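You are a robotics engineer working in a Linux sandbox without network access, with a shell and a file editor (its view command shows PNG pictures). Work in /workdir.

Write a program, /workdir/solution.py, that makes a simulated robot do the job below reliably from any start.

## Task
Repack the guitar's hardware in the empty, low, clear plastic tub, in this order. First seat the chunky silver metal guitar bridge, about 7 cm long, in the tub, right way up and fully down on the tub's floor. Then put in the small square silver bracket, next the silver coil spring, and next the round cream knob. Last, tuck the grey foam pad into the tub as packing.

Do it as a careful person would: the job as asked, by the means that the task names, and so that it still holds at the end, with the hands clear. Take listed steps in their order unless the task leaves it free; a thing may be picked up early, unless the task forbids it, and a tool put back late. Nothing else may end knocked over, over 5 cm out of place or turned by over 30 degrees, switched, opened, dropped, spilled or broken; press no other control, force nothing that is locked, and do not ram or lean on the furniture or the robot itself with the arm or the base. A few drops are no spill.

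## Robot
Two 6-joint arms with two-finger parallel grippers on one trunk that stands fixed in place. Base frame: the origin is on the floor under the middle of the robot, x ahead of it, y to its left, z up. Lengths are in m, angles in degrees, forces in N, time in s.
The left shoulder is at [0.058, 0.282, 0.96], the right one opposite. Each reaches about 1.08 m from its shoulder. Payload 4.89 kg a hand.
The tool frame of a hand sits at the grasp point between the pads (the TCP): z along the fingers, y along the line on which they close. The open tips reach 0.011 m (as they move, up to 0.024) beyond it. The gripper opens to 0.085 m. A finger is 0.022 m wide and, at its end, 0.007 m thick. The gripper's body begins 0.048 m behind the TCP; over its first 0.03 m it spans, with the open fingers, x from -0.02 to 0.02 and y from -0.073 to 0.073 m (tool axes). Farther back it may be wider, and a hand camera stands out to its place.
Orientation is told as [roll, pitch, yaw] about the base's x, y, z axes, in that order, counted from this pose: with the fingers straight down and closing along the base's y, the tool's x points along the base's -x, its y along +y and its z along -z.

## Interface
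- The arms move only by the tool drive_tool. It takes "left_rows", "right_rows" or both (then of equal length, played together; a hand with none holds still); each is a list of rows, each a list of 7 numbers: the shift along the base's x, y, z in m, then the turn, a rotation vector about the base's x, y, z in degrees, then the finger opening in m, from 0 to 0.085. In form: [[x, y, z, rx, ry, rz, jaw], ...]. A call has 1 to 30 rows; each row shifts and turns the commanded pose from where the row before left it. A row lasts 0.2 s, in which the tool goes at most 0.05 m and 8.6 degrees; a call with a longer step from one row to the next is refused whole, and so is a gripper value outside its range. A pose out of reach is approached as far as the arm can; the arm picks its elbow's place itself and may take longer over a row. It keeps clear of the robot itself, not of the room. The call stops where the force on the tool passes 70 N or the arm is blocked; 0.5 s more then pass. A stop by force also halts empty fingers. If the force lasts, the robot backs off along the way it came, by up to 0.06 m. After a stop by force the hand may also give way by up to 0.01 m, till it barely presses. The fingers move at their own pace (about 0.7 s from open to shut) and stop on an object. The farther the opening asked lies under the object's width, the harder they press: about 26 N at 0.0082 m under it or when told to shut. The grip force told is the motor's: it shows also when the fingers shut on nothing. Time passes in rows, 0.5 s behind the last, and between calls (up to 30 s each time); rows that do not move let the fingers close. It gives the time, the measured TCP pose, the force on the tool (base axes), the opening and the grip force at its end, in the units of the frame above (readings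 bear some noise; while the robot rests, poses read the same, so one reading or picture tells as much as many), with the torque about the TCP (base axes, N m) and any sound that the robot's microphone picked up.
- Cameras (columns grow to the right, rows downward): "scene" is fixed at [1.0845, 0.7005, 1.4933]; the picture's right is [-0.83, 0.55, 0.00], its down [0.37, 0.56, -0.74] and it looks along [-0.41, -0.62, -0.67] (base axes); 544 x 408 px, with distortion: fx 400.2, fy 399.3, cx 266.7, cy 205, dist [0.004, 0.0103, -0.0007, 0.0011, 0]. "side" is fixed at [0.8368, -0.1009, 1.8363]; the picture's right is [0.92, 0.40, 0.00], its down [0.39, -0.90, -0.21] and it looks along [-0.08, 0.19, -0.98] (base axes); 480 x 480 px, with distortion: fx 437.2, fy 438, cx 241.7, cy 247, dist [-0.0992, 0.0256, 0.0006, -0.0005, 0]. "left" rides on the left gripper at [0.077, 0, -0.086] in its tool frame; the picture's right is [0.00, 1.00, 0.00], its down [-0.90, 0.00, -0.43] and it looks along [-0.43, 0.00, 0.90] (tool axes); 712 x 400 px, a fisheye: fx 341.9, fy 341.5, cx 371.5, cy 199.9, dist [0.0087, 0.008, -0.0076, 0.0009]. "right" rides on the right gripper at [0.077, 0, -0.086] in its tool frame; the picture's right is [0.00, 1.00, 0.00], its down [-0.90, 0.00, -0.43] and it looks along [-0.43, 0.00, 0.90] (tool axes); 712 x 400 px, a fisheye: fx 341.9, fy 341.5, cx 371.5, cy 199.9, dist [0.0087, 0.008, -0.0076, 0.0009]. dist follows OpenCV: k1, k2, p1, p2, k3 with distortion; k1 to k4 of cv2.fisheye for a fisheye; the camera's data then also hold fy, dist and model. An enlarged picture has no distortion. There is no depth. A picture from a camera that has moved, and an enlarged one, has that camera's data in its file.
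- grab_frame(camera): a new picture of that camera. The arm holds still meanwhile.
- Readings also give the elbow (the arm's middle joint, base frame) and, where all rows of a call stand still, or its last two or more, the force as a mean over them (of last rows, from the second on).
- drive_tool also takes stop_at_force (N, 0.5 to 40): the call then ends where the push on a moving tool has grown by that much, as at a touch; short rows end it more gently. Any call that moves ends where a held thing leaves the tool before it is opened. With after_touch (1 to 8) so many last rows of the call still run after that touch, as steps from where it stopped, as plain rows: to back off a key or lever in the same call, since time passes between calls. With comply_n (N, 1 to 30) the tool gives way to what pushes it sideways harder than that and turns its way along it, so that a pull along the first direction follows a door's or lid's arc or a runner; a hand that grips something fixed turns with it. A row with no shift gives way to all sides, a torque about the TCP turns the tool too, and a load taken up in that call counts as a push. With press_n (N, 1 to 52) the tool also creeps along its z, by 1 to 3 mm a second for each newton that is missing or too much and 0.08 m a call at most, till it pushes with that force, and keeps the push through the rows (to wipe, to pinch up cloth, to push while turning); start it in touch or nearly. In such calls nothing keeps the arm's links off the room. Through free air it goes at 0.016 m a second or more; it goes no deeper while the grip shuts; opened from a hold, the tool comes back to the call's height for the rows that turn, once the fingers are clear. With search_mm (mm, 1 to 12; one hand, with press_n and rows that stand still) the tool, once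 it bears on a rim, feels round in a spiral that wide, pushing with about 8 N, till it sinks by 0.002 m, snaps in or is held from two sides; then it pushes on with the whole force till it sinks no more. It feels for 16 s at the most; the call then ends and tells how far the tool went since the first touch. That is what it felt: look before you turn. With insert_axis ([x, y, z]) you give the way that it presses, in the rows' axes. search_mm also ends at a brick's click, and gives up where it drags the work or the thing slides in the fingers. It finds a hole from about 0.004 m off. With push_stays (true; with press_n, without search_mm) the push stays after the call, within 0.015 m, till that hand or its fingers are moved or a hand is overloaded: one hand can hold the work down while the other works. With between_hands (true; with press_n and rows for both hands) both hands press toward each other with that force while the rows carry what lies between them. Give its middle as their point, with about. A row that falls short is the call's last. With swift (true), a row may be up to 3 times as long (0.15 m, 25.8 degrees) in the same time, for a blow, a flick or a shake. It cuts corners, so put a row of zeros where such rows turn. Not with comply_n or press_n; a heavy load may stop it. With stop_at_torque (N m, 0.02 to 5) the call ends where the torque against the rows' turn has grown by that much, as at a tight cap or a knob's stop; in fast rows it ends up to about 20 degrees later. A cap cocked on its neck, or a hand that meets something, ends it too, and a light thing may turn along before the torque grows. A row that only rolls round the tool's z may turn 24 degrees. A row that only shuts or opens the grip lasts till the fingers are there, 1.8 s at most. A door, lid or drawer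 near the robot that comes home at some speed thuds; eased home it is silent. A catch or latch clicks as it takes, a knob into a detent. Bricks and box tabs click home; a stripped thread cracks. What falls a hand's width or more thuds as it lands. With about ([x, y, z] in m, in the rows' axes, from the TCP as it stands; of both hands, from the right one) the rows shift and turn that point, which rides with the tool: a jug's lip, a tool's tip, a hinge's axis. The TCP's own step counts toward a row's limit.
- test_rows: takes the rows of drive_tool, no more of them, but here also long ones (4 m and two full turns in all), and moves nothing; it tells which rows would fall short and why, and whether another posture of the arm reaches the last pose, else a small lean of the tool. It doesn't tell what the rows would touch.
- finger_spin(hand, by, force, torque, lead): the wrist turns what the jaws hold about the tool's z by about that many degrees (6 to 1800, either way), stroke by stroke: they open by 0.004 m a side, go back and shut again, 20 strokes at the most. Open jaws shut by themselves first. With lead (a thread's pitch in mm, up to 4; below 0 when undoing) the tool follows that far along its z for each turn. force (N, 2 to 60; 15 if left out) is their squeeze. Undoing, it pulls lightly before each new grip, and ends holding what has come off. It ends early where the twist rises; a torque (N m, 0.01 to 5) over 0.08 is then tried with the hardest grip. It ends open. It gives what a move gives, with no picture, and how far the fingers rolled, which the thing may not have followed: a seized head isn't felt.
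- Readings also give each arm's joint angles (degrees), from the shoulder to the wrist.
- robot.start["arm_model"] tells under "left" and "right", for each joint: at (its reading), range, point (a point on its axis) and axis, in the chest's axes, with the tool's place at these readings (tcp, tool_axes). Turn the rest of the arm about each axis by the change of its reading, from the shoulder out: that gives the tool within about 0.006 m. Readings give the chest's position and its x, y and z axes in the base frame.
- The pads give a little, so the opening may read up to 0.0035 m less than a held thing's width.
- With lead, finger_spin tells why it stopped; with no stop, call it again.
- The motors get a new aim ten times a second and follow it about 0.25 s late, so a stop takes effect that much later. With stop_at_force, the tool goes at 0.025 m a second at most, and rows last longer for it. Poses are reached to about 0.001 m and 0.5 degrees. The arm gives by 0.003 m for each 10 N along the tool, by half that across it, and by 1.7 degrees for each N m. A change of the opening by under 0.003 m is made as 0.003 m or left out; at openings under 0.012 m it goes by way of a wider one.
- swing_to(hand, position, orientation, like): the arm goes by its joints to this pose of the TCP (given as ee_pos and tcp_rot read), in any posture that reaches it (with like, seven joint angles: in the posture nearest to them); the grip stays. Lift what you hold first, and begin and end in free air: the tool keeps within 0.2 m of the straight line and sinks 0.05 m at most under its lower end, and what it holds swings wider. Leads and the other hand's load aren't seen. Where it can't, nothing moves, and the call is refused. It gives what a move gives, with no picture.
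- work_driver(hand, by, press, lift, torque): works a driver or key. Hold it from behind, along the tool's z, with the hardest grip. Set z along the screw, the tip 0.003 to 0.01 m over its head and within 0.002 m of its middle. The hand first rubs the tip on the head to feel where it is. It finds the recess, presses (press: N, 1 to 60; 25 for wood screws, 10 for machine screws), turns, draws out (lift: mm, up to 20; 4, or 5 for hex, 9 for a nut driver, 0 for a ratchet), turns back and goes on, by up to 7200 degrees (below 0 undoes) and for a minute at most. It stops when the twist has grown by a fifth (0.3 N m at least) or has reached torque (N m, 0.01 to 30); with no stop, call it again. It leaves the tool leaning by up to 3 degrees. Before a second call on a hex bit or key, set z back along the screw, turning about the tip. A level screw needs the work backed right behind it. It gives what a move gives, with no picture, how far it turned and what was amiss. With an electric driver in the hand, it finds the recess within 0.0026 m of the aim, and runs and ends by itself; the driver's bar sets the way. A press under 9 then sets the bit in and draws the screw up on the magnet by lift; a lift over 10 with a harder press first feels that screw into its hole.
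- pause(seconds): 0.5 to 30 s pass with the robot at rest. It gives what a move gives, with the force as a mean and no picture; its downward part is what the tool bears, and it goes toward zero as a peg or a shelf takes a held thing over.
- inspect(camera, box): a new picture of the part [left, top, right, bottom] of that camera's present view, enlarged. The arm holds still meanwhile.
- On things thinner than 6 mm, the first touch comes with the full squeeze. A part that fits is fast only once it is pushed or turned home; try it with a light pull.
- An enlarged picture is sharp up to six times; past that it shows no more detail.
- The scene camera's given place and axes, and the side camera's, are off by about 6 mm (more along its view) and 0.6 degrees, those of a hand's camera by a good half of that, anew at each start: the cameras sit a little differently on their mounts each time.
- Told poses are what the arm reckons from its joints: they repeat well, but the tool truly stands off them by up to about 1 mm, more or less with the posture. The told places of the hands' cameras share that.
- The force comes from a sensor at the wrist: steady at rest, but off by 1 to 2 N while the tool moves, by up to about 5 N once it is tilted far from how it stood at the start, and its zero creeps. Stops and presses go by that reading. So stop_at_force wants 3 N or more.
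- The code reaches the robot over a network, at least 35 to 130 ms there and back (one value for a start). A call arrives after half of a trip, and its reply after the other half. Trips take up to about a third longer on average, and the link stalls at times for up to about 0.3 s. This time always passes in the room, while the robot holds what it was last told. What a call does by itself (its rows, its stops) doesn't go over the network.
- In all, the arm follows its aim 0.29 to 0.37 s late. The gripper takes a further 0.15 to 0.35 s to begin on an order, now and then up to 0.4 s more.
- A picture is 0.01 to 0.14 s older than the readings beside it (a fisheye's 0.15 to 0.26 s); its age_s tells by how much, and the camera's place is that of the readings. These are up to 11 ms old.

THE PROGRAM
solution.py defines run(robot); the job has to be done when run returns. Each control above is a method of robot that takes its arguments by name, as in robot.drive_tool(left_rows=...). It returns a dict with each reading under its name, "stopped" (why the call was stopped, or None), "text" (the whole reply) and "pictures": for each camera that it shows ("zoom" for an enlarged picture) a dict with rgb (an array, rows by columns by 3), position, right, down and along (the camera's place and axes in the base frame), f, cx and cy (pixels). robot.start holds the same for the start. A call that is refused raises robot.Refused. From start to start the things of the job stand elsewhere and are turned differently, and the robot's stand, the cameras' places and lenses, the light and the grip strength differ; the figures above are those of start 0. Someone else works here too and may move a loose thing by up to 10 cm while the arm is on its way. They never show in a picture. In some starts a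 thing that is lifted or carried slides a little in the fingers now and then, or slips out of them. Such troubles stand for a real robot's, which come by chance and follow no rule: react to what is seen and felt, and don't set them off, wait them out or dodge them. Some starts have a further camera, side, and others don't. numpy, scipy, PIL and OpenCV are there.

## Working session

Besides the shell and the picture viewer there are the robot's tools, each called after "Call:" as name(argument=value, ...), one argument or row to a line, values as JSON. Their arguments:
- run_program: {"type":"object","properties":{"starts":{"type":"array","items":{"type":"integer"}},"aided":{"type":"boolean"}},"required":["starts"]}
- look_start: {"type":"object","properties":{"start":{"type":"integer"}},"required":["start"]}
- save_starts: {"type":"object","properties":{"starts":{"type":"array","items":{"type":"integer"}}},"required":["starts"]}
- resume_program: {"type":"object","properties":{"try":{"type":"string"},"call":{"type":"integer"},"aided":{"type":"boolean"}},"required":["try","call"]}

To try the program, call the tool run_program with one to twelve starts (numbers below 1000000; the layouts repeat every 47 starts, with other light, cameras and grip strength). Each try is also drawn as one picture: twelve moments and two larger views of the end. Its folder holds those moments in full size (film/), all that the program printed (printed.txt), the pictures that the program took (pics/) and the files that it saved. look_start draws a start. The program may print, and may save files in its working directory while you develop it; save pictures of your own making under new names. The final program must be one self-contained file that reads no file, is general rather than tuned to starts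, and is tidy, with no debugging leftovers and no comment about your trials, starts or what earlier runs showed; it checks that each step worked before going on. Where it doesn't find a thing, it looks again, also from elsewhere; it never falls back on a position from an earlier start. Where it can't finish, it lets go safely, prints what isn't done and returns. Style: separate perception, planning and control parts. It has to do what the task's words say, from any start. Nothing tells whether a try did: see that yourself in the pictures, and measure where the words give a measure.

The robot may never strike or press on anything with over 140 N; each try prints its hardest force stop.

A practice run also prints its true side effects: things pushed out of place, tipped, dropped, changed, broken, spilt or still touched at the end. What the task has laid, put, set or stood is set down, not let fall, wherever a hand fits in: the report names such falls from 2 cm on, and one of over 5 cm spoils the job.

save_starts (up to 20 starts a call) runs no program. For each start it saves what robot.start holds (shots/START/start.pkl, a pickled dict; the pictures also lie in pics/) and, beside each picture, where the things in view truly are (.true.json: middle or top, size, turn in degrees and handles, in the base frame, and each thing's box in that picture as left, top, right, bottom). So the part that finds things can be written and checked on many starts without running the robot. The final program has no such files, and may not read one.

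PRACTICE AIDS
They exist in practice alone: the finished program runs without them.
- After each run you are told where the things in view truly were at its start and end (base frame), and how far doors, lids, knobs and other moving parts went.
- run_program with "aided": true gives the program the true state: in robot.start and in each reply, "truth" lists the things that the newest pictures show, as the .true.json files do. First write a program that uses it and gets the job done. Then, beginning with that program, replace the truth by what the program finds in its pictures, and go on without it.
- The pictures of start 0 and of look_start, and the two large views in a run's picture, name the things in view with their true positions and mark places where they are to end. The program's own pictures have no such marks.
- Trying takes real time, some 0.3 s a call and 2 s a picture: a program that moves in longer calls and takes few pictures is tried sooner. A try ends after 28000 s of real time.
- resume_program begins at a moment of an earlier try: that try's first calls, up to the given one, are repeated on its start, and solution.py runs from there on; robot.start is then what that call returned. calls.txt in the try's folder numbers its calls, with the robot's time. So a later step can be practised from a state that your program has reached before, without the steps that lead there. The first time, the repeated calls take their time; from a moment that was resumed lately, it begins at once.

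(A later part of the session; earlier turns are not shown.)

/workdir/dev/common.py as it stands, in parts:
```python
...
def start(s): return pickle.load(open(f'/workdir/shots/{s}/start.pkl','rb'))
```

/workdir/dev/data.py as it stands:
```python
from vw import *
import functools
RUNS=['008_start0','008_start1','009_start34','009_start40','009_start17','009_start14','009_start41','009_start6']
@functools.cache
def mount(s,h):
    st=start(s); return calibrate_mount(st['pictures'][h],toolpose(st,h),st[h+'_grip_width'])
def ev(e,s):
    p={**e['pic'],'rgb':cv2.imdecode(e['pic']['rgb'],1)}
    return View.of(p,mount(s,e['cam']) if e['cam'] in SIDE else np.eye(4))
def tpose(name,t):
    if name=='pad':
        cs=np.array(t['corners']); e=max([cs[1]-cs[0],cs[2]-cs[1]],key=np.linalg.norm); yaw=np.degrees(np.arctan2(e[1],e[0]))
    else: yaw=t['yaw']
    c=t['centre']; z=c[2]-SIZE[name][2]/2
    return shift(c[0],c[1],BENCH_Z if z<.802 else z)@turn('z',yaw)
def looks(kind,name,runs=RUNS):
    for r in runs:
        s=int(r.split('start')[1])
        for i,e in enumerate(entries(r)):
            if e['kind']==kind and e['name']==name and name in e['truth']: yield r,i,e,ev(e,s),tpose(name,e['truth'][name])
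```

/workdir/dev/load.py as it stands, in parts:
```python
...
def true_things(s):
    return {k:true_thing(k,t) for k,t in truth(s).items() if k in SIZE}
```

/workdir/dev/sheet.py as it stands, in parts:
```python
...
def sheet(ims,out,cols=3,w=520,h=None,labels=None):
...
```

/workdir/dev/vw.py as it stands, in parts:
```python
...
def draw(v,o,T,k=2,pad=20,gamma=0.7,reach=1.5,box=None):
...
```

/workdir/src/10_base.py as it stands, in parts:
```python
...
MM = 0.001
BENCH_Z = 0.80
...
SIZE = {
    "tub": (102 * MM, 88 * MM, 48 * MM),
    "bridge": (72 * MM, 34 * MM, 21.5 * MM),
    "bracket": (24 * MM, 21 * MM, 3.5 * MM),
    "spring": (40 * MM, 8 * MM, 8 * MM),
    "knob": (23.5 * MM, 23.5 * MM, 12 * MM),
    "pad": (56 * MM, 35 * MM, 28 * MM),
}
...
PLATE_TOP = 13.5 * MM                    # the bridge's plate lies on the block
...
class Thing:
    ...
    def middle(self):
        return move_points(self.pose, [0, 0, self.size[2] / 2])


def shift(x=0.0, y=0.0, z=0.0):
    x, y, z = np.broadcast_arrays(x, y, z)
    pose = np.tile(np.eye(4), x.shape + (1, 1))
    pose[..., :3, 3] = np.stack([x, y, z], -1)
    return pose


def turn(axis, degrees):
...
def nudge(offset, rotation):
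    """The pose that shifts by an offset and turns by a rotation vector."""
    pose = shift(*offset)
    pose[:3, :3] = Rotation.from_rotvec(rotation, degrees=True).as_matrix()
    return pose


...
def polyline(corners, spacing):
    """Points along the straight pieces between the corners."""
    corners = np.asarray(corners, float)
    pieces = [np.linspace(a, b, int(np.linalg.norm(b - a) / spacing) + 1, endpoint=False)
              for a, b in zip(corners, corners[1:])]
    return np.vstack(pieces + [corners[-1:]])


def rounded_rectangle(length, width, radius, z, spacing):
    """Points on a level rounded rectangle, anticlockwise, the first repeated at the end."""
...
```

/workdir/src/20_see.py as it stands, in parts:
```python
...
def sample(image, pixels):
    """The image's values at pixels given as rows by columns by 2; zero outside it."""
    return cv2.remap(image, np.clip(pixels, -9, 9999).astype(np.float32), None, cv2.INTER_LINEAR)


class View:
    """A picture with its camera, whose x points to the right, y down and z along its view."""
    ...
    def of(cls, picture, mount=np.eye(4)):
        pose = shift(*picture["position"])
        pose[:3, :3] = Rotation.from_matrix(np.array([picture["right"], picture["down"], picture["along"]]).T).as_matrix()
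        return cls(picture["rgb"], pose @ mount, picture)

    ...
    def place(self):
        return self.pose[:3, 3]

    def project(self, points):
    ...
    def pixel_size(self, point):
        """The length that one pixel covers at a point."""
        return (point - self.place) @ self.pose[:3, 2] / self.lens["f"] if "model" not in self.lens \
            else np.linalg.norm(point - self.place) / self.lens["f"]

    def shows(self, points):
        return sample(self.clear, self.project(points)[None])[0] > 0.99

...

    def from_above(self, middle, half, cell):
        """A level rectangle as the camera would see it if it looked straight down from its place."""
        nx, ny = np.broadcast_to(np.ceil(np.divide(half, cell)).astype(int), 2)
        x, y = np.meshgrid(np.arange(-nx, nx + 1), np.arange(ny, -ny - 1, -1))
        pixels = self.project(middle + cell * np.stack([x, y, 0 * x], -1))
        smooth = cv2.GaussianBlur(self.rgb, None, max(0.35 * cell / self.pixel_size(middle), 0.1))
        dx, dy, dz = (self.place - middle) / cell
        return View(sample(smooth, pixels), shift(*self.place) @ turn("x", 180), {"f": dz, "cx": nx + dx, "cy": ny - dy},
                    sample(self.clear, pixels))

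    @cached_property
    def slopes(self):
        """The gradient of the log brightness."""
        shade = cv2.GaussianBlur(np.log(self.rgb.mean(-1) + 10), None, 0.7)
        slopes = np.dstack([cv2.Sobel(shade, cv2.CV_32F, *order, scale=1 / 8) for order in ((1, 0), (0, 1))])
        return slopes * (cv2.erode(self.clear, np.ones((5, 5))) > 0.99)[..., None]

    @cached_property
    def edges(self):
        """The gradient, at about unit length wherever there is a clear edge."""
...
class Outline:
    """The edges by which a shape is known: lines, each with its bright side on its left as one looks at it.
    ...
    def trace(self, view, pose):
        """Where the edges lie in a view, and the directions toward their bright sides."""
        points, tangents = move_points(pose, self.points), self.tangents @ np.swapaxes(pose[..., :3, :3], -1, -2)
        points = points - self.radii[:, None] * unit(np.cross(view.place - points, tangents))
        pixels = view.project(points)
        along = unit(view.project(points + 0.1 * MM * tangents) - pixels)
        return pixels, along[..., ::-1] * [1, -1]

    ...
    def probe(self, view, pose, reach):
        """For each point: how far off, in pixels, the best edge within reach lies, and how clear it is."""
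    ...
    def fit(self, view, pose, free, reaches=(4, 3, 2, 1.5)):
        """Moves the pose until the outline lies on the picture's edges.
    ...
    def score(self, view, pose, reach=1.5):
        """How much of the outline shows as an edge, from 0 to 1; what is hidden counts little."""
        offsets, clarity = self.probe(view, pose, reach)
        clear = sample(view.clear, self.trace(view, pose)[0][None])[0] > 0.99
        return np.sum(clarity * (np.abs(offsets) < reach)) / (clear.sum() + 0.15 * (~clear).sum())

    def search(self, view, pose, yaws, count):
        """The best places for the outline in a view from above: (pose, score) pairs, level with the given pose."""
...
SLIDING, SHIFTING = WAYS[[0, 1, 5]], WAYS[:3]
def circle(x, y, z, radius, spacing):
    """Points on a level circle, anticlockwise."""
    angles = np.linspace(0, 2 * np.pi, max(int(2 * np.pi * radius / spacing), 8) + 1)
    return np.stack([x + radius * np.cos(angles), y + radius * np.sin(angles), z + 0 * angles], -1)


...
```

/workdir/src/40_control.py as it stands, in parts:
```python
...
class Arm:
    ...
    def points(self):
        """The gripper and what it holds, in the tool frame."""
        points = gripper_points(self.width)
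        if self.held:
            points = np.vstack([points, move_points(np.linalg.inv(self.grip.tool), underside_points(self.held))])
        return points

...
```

View /workdir/view/a.png

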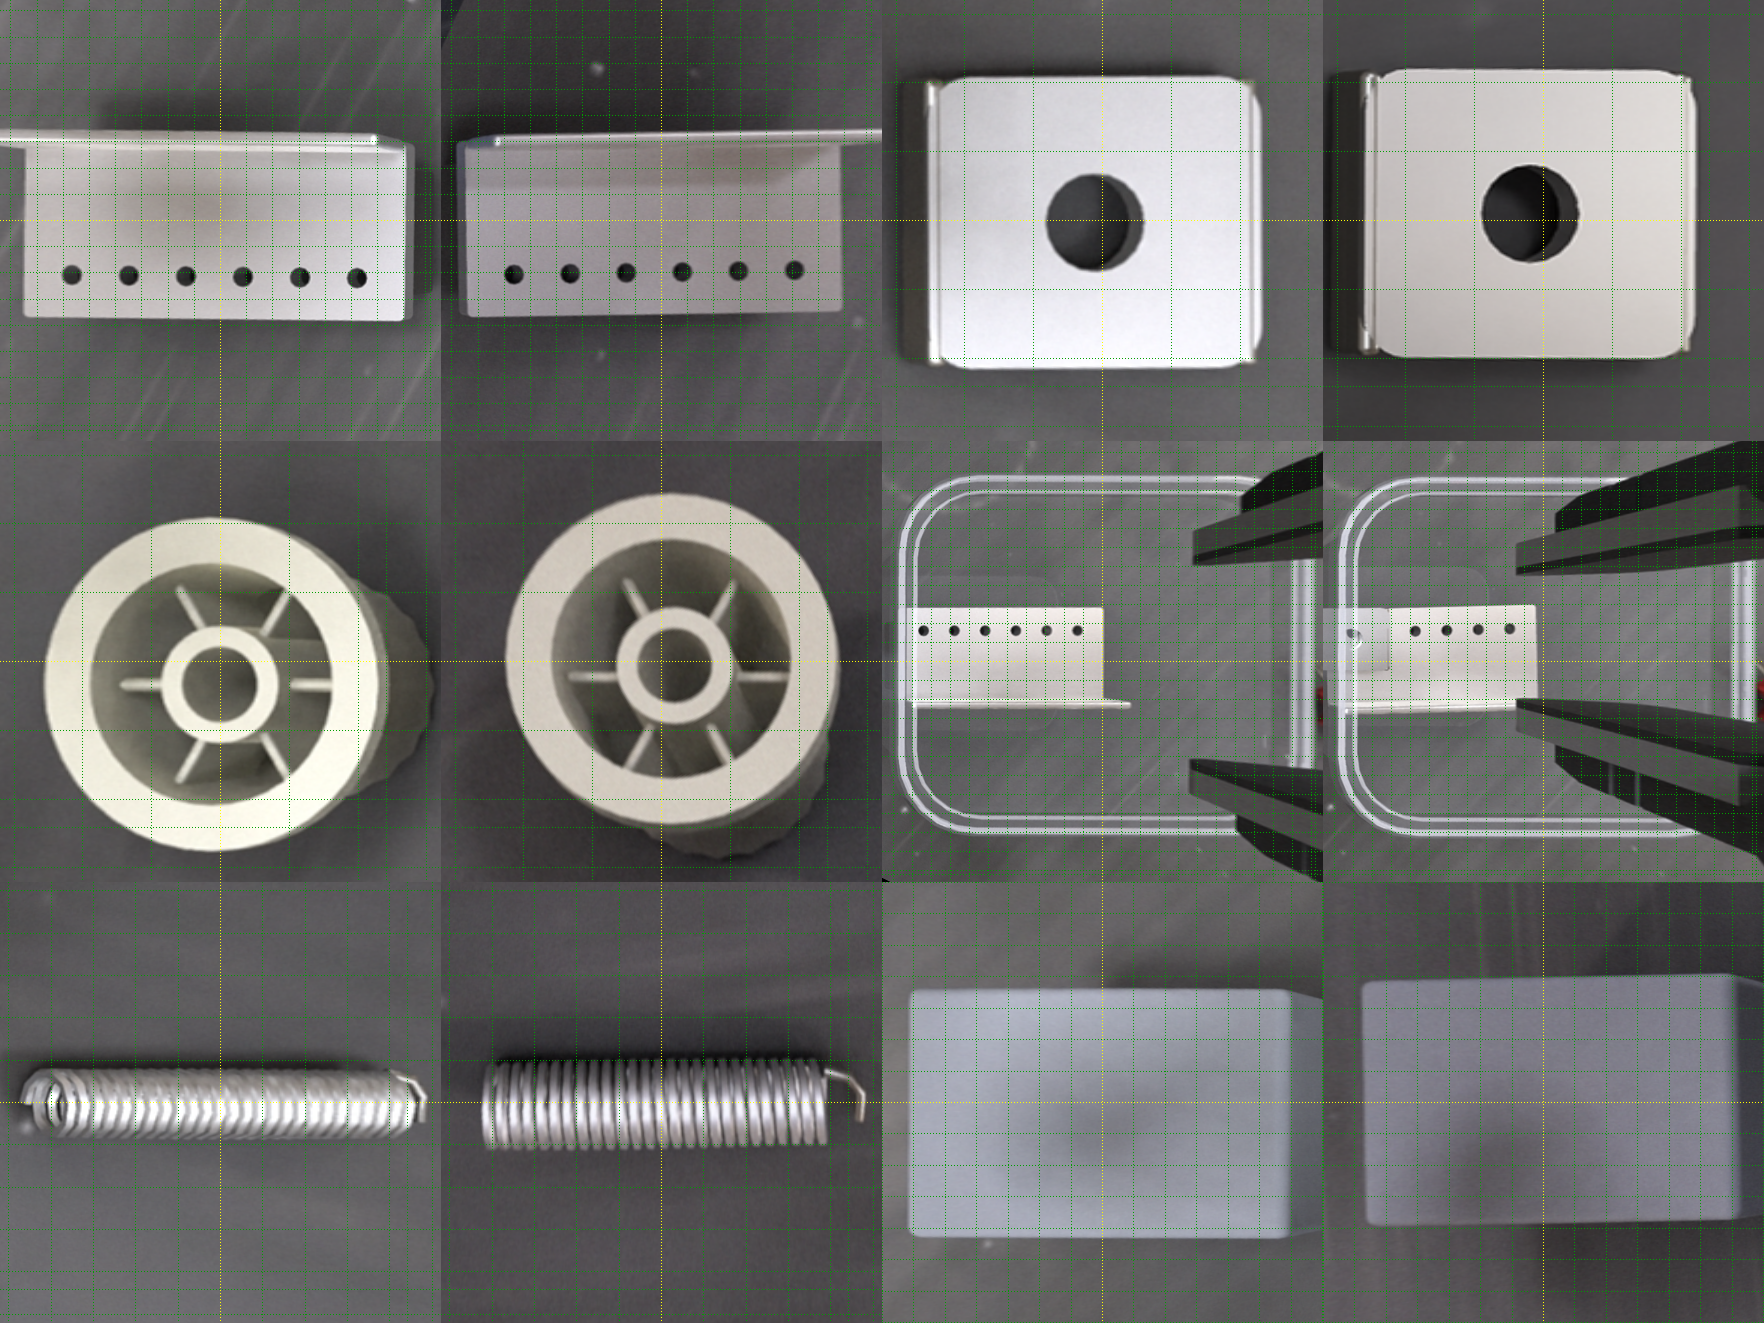

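```bash
cd /workdir/dev; cat > geo1.py <<'E'
from data import *
np.set_printoptions(precision=2,suppress=True,linewidth=150)
def rr(L,W,R,z,n=30):
    pts=[]
    for q,(sx,sy) in enumerate(((1,1),(-1,1),(-1,-1),(1,-1))):
        a=(q+np.linspace(0,1,n//2))*np.pi/2
        pts.append(np.stack([sx*(L/2-R)+R*np.cos(a),sy*(W/2-R)+R*np.sin(a),z+0*a],-1))
    out=[]
    for q in range(4): out+= [pts[q][:-1],np.linspace(pts[q][-1],pts[(q+1)%4][0],n,endpoint=False)]
    out=np.vstack(out); return np.vstack([out,out[:1]])*MM
def cc(x,y,z,r,n=16):
    a=np.linspace(0,2*np.pi,n+1); return np.stack([x+r*np.cos(a),y+r*np.sin(a),z+0*a],-1)*MM
M={
'tub':(dict(L=104,W=91,R=20,z=48.5,r=.9,l=97,w=84,rr=16,z2=48.5,r2=.7),lambda g:Outline((rr(g['L'],g['W'],g['R'],g['z']),g['r']*MM),(rr(g['L'],g['W'],g['R'],g['z'])[::-1],g['r']*MM),(rr(g['l'],g['w'],g['rr'],g['z2']),g['r2']*MM),(rr(g['l'],g['w'],g['rr'],g['z2'])[::-1],g['r2']*MM))),
'bridge':(dict(L=72,y0=-18.3,z=13.5,hs=10.8,hy=-10.3,hr=1.9,ly=15.7,lz=21.5),lambda g:Outline(np.linspace([-g['L']/2,12,g['z']],[-g['L']/2,-17,g['z']],20)*MM,np.linspace([-35,g['y0'],g['z']],[35,g['y0'],g['z']],40)*MM,np.linspace([g['L']/2,-17,g['z']],[g['L']/2,12,g['z']],20)*MM,np.linspace([34,g['ly'],g['lz']],[-34,g['ly'],g['lz']],40)*MM,*[cc((k-2.5)*g['hs'],g['hy'],g['z'],g['hr'])[::-1] for k in range(6)])),
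'bracket':(dict(L=24,W=21,R=2.5,z=3.5,r=3.5),lambda g:Outline(rr(g['L'],g['W'],g['R'],g['z'],12),cc(0,0,g['z'],g['r'])[::-1])),
'knob':(dict(a=12,b=8.7,c=4.3,d=2.75,z=12,z2=11.2),lambda g:Outline(cc(0,0,g['z'],g['a'],40),cc(0,0,g['z'],g['b'],30)[::-1],cc(0,0,g['z2'],g['c']),cc(0,0,g['z2'],g['d'])[::-1])),
'pad':(dict(L=60,W=39,R=1.5,z=28),lambda g:Outline(rr(g['L'],g['W'],g['R'],g['z']))),
}
for name,(g,mk) in M.items():
    D=[]
    for r,i,e,v,T in looks('close',name):
        if name=='tub' and i%3: continue
        D.append((v.from_above(T[:3,3]+[0,0,g['z']*MM],SIZE[name][0]*.7+.004,0.25*MM),T))
    Ts=[T for v,T in D]; keys=list(g)
    for it in range(6):
        o=mk(g); A=np.zeros((len(keys),)*2); b=np.zeros(len(keys));P=[];S=[]; os_=[mk({**g,k:g[k]+1e-3}) for k in keys]
        for i,(v,T0) in enumerate(D):
            T=Ts[i]=o.fit(v,Ts[i],SLIDING,(8,5,3,2) if it<2 else (3,2)); off,cl=o.probe(v,T,4 if it<3 else 2); u,n=o.trace(v,T); d=(np.linalg.inv(T0)@T)[:2,3]/MM; d=np.r_[d,0]
            P.append(d); S.append(o.score(v,T))
            J=np.array([np.sum((o2.trace(v,T)[0]-u)*n,-1)/1e-3 for o2 in os_]).T; K=np.array([np.sum((o.trace(v,T@nudge(w[:3],w[3:]))[0]-u)*n,-1) for w in SLIDING]).T
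            w=cl/(1+(off/1.5)**2)/5
            H=(K.T*w)@K+np.diag([1,1,.01])/.8**2; B=(J.T*w)@K; gk=(K.T*w)@off-d/.8**2
            A+=(J.T*w)@J-B@np.linalg.solve(H,B.T); b+=(J.T*w)@off-B@np.linalg.solve(H,gk)
        g={k:g[k]+dx for k,dx in zip(keys,np.linalg.solve(A+.3*np.eye(len(keys)),b))}
    print(name,len(D),{k:round(float(v),2) for k,v in g.items()},np.mean(P,0),np.std(P,0),np.sort(S)[:4],np.median(S))
    if name=='tub': sheet([draw(D[i][0],o,Ts[i],600) for i in (0,3,8,12,17,20)],'../view/a.png',3,600)
E
python geo1.py
```

```text
tub 38 {'L': 105.93, 'W': 92.37, 'R': 19.87, 'z': 47.46, 'r': 0.78, 'l': 98.88, 'w': 85.33, 'rr': 17.64, 'z2': 47.48, 'r2': 0.5} [0.18 0.15 0.  ] [1.05 1.06 0.  ] [0.19 0.27 0.3  0.33] 0.4148332256228624
bridge 10 {'L': 71.77, 'y0': -17.67, 'z': 14.56, 'hs': 10.72, 'hy': -9.61, 'hr': 1.74, 'ly': 16.59, 'lz': 20.42} [-0.48 -0.    0.  ] [1.01 0.48 0.  ] [0.78 0.85 0.94 0.95] 0.9617464523119326
bracket 9 {'L': 24.22, 'W': 21.07, 'R': 2.78, 'z': 3.95, 'r': 3.52} [-0.75 -0.28  0.  ] [0.6  0.47 0.  ] [0.77 0.86 0.88 0.89] 0.9063007249678722
knob 8 {'a': 12.11, 'b': 8.7, 'c': 4.36, 'd': 2.71, 'z': 12.64, 'z2': 11.85} [ 0.4  -0.04  0.  ] [0.65 0.88 0.  ] [0.93 0.93 0.93 0.94] 0.937467968894847
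pad 10 {'L': 59.36, 'W': 39.21, 'R': 1.72, 'z': 28.37} [ 0.38 -0.14  0.  ] [1.1  1.32 0.  ] [0.54 0.54 0.62 0.65] 0.6808705655626432
```

View /workdir/view/a.png

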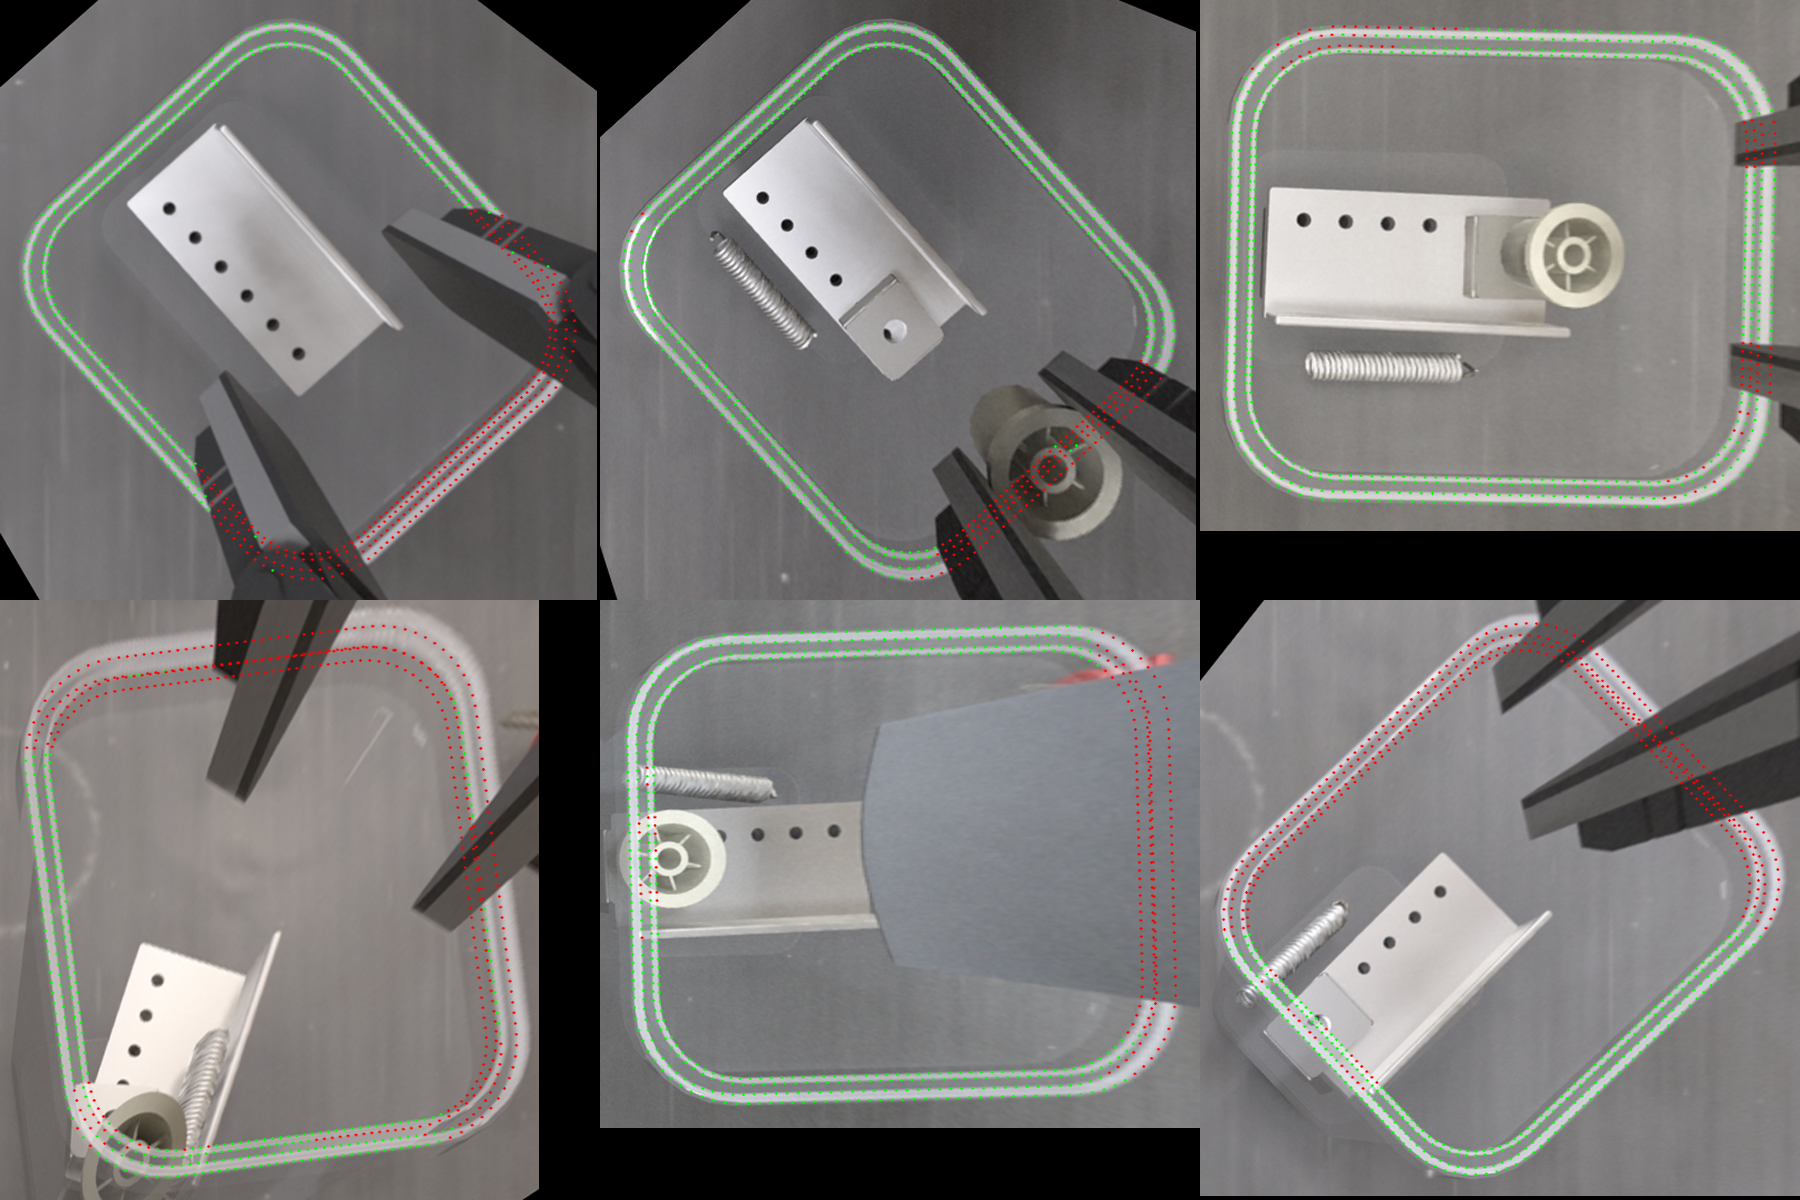

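```bash
cd /workdir; python - <<'E'
s=open('src/20_see.py').read()
a=s.index('    def from_above('); b=s.index('    @cached_property\n    def slopes')
s=s[:a]+'''    def redrawn(self, middle, half, cell, axes):
        """The surroundings of a point as the camera would see them if it were turned to these axes."""
        nx, ny = np.broadcast_to(np.ceil(np.divide(half, cell)).astype(int), 2)
        grid = np.stack(np.meshgrid(np.arange(-nx, nx + 1), np.arange(-ny, ny + 1)), -1)
        pixels = self.project(middle + cell * grid @ axes[:3, :2].T)
        smooth = cv2.GaussianBlur(self.rgb, None, max(0.35 * cell / self.pixel_size(middle), 0.1))
        x, y, z = (middle - self.place) @ axes[:3, :3] / cell
        return View(sample(smooth, pixels), shift(*self.place) @ axes, {"f": z, "cx": nx - x, "cy": ny - y}, sample(self.clear, pixels))

    def from_above(self, middle, half, cell):
        return self.redrawn(middle, half, cell, turn("x", 180))

    def facing(self, middle, half, cell):
        x, y, z = middle - self.place
        return self.redrawn(middle, half, cell, turn("z", np.degrees(np.arctan2(y, x))) @ turn("y", np.degrees(np.arctan2(np.hypot(x, y), z))))

'''+s[b:]
s+='''

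def outline_of(name, size):
    """The edges of a thing as it lies, seen from above."""
    length, width, height = size
    if name == "tub":
        outer = rounded_rectangle(105.9 * MM, 92.4 * MM, 19.9 * MM, 47.5 * MM, 2 * MM)
        inner = rounded_rectangle(98.9 * MM, 85.3 * MM, 17.6 * MM, 47.5 * MM, 2 * MM)
        return Outline((outer, 0.8 * MM), (inner[::-1], 0.5 * MM))
    if name == "bridge":
        x, y, z = length / 2, width / 2, PLATE_TOP + 0.5 * MM
        sides = [[(-x, y - 5 * MM, z), (-x, -y, z)], [(-x, -y, z), (x, -y, z)], [(x, -y, z), (x, y - 5 * MM, z)],
                 [(x, y, height - 0.5 * MM), (-x, y, height - 0.5 * MM)]]
        holes = np.vstack([circle(10.75 * MM * i, -9 * MM, z, 1.75 * MM, MM)[::-1] for i in np.arange(-2.5, 3)])
        return Outline(*(polyline(side, 1.5 * MM) for side in sides), *np.split(holes, 6))
    if name == "bracket":
        return Outline(rounded_rectangle(length, width, 2.7 * MM, height, MM), circle(0, 0, height, 3.5 * MM, 0.7 * MM)[::-1])
    if name == "knob":
        return Outline(circle(0, 0, height, 12.1 * MM, 1.2 * MM), circle(0, 0, height, 8.7 * MM, 1.2 * MM)[::-1],
                       circle(0, 0, height - MM, 4.35 * MM, 1.2 * MM), circle(0, 0, height - MM, 2.7 * MM, 1.2 * MM)[::-1])
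    if name == "spring":
        axis = polyline([(-length / 2, 0, height / 2), (length / 2, 0, height / 2)], 1.2 * MM)
        end = polyline([(length / 2, -2 * MM, height / 2), (length / 2, 2 * MM, height / 2)], 0.4 * MM)
        return Outline((axis, 3.6 * MM), (axis[::-1], 3.6 * MM), (end, MM), (end * [-1, -1, 1], MM))
    return Outline(rounded_rectangle(length, width, 1.7 * MM, height, 1.5 * MM))


# For each thing: the size of a pixel at which it is best measured, and the turn after which it looks the same.
DETAIL = {"tub": 0.6 * MM, "bridge": 0.5 * MM, "bracket": 0.4 * MM, "spring": 0.8 * MM, "knob": 0.4 * MM, "pad": 0.9 * MM}
SYMMETRY = {"tub": 180, "bridge": 360, "bracket": 180, "spring": 180, "knob": 0, "pad": 180}


def spot(view, thing, half, count):
    """Rough places, best first, where a view may show the thing, within a rectangle round its present pose."""
    outline = outline_of(thing.name, thing.size)
    top = thing.place + [0, 0, np.median(outline.points[:, 2])]
    cell = max(2 * DETAIL[thing.name], 0.75 * view.pixel_size(top))
    above = view.from_above(top, np.add(half, 0.6 * thing.size[0]), cell)
    steps = max(int(np.radians(SYMMETRY[thing.name]) * thing.size[0] / (4 * cell)), 1)
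    yaws = np.linspace(-0.5, 0.5, steps, endpoint=False) * SYMMETRY[thing.name]
    return [replace(thing, pose=pose, score=score) for pose, score in outline.search(above, thing.pose, yaws, count)]


def measure(view, thing, free=SLIDING):
    """The thing moved to where its outline fits the view, with the fit's score."""
    outline = outline_of(thing.name, thing.size)
    close = view.facing(thing.middle, 0.75 * thing.size[0] + 8 * MM, max(DETAIL[thing.name], 0.75 * view.pixel_size(thing.middle)))
    pose = outline.fit(close, thing.pose, free)
    return replace(thing, pose=pose, score=outline.score(close, pose))
'''
open('src/20_see.py','w').write(s)
s=open('src/10_base.py').read()
s=s.replace('"tub": (102 * MM, 88 * MM, 48 * MM)','"tub": (107 * MM, 94 * MM, 48 * MM)').replace('"pad": (56 * MM, 35 * MM, 28 * MM)','"pad": (59.5 * MM, 39 * MM, 28 * MM)').replace('"knob": (23.5 * MM, 23.5 * MM, 12 * MM)','"knob": (24 * MM, 24 * MM, 12.3 * MM)').replace('"bracket": (24 * MM, 21 * MM, 3.5 * MM)','"bracket": (24 * MM, 21 * MM, 3.7 * MM)')
open('src/10_base.py','w').write(s)
E
cd dev; cat > coarse.py <<'E'
from data import *
import time,sys
cam=sys.argv[1]
R={n:[] for n in SIZE}; E=[]; t=time.time()
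for s in range(60):
    st=start(s); v=View.of(st['pictures'][cam]); tt=true_things(s)
    for n in SIZE:
        if not v.shows(tt[n].middle[None])[0]: R[n].append((s,'out',0,0)); continue
        hits=spot(v,Thing(n,shift(0.88,0,BENCH_Z),SIZE[n]),(0.24,0.6),12)
        d=[np.linalg.norm(h.place-tt[n].place) for h in hits]; k=[i for i,x in enumerate(d) if x<0.028]
        R[n].append((s,k[0] if k else 99,round(float(hits[k[0]].score),2) if k else 0,round(float(max(h.score for i,h in enumerate(hits) if i not in k)),2)))
        if k: E.append(hits[k[0]].place-tt[n].place)
print(cam,time.time()-t,np.std(E,0),np.abs(E).max(0))
for n in R: print(n,np.percentile([r[2] for r in R[n] if r[2]],[0,10,50]),np.percentile([r[3] for r in R[n] if r[2]],[50,100]),[r[:2] for r in R[n] if r[1]!=0])
E
export OMP_NUM_THREADS=1; python coarse.py scene > /tmp/a.txt & python coarse.py side; wait; cat /tmp/a.txt
```

```text
side 299.3813428878784 [0.00414186 0.00444563 0.        ] [0.01100499 0.0112     0.        ]
tub [0.64  0.729 0.79 ] [0.29 0.46] []
bridge [0.66  0.74  0.865] [0.5  0.69] []
bracket [0.82 0.92 0.95] [0.7  0.86] []
spring [0.87  0.909 0.93 ] [0.795 0.93 ] [(41, 1), (57, 1)]
knob [0.31 0.59 0.72] [0.285 0.34 ] []
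pad [0.95 0.95 0.97] [0.78 0.9 ] []
scene 383.5416224002838 [0.00770241 0.00830458 0.        ] [0.02344354 0.02595949 0.        ]
tub [0.44  0.667 0.79 ] [0.28 0.52] []
bridge [0.66 0.75 0.84] [0.52 0.61] [(53, 99)]
bracket [0.89  0.928 0.95 ] [0.66 0.77] [(53, 99)]
spring [0.8  0.85 0.9 ] [0.79 0.94] [(3, 99), (11, 1), (28, 1), (41, 1), (50, 1), (53, 1), (56, 1)]
knob [0.46  0.658 0.79 ] [0.29 0.36] [(3, 99)]
pad [0.93 0.94 0.96] [0.77 0.91] [(3, 99), (43, 99)]
```

```bash
cd /workdir/dev; cat > c2.py <<'E'
from data import *
ims=[];lab=[]
for s,n,cam in [(53,'bridge','scene'),(3,'knob','scene'),(43,'pad','scene')]+[(s,'spring','scene') for s in (11,28,41,50,53,56)]+[(57,'spring','side')]+[(s,n,'scene') for s in (5,9) for n in ('pad','bracket','bridge')]:
    v=View.of(start(s)['pictures'][cam]); tt=true_things(s)
    hits=spot(v,Thing(n,shift(0.88,0,BENCH_Z),SIZE[n]),(0.24,0.6),3)
    for h in hits[:2]:
        m=measure(v,h); c=v.facing(m.middle,0.06,0.6*MM)
        ims.append(draw(c,outline_of(n,SIZE[n]),m.pose,1,pad=200,reach=4)); lab.append(f'{s} {n} {h.score:.2f} {m.score:.2f} d{np.linalg.norm(h.place-tt[n].place)/MM:.0f}')
sheet(ims,'../view/a.png',8,215,None,lab)
E
python c2.py
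```

```text
(no output)
```

View /workdir/view/a.png

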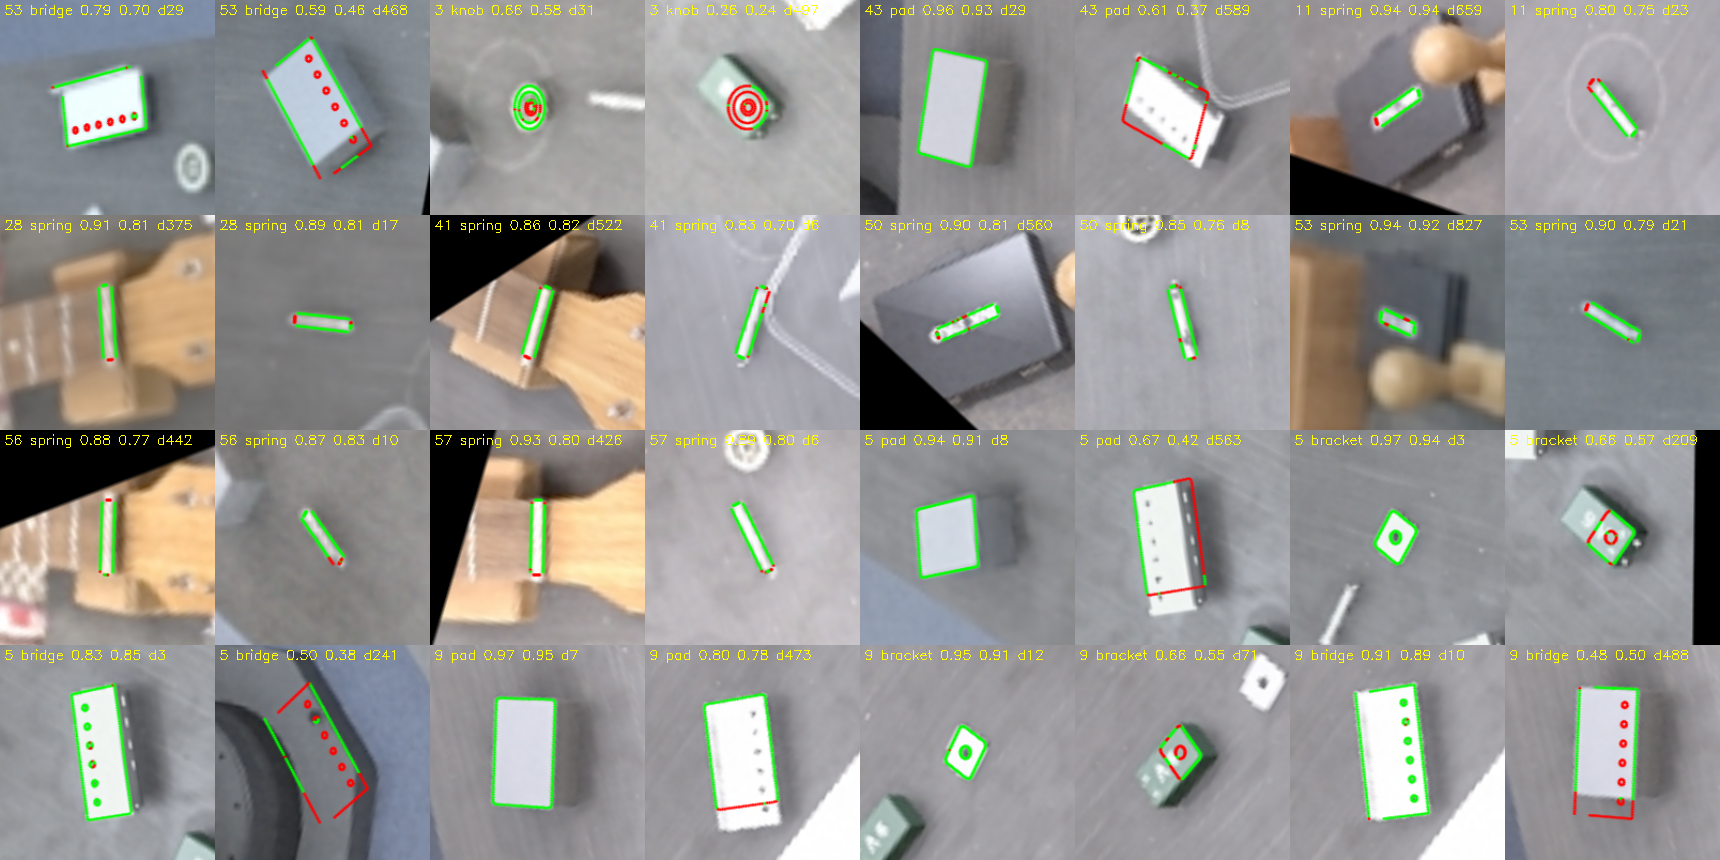

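```bash
cd /workdir; cat >> src/20_see.py <<'E'


WORK_MIDDLE, WORK_HALF = np.array([0.88, 0.0, BENCH_Z]), np.array([0.26, 0.62])


class BareBench:
    """Where a view shows the bench's top with nothing on it."""

    CELL = 2.5 * MM

    def __init__(self, view):
        self.above = view.from_above(WORK_MIDDLE, WORK_HALF + 0.05, self.CELL)
        shade = cv2.GaussianBlur(np.log(self.above.rgb + 10), None, 1.2)
        tint = shade - shade.mean(-1, keepdims=True)
        core = self._disc(WORK_MIDDLE, (0.08, 0.35)) & (self.above.clear > 0.99)
        plain = np.linalg.norm(tint - np.median(tint[core], 0), axis=-1) < 0.07 if core.any() else core
        plain &= (np.linalg.norm(self.above.slopes, axis=-1) < 0.045) & (self.above.clear > 0.99)
        patches, _ = ndimage.label(ndimage.binary_opening(plain, iterations=2))
        self.mask = (patches > 0) & (patches == np.bincount(patches[core & (patches > 0)], minlength=1).argmax())

    def _disc(self, middle, half):
        rows, columns = np.indices(self.above.clear.shape)
        (column, row), (rx, ry) = self.above.project(middle), np.broadcast_to(half, 2) / self.CELL
        return np.hypot((columns - column) / rx, (rows - row) / ry) < 1

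    def share_round(self, thing):
        """How much of a thing's nearest surroundings is bare bench."""
        return self.mask[self._disc(np.append(thing.place[:2], BENCH_Z), thing.size[0] / 2 + 15 * MM)].mean()

    def room_at(self, x, y):
        """The distance from each point to the nearest that is not bare."""
        room = (ndimage.distance_transform_edt(self.mask) * self.CELL).astype(np.float32)
        return sample(room, self.above.project(np.stack([x, y, 0 * x + BENCH_Z], -1))[None])[0]
E
cd dev; cat > bare.py <<'E'
from data import *
import sys
cam=sys.argv[1]; ims=[];lab=[]
for s in map(int,sys.argv[2:]):
    v=View.of(start(s)['pictures'][cam]); b=BareBench(v); im=b.above.rgb[...,::-1].copy(); im[b.mask]=im[b.mask]*.6+np.array([0,90,0])
    ims.append(np.rot90(im.astype(np.uint8)).copy()); lab.append(s)
sheet(ims,'../view/a.png',5,380,178,lab)
E
python bare.py scene $(seq 0 39)
```

```text
(no output)
```

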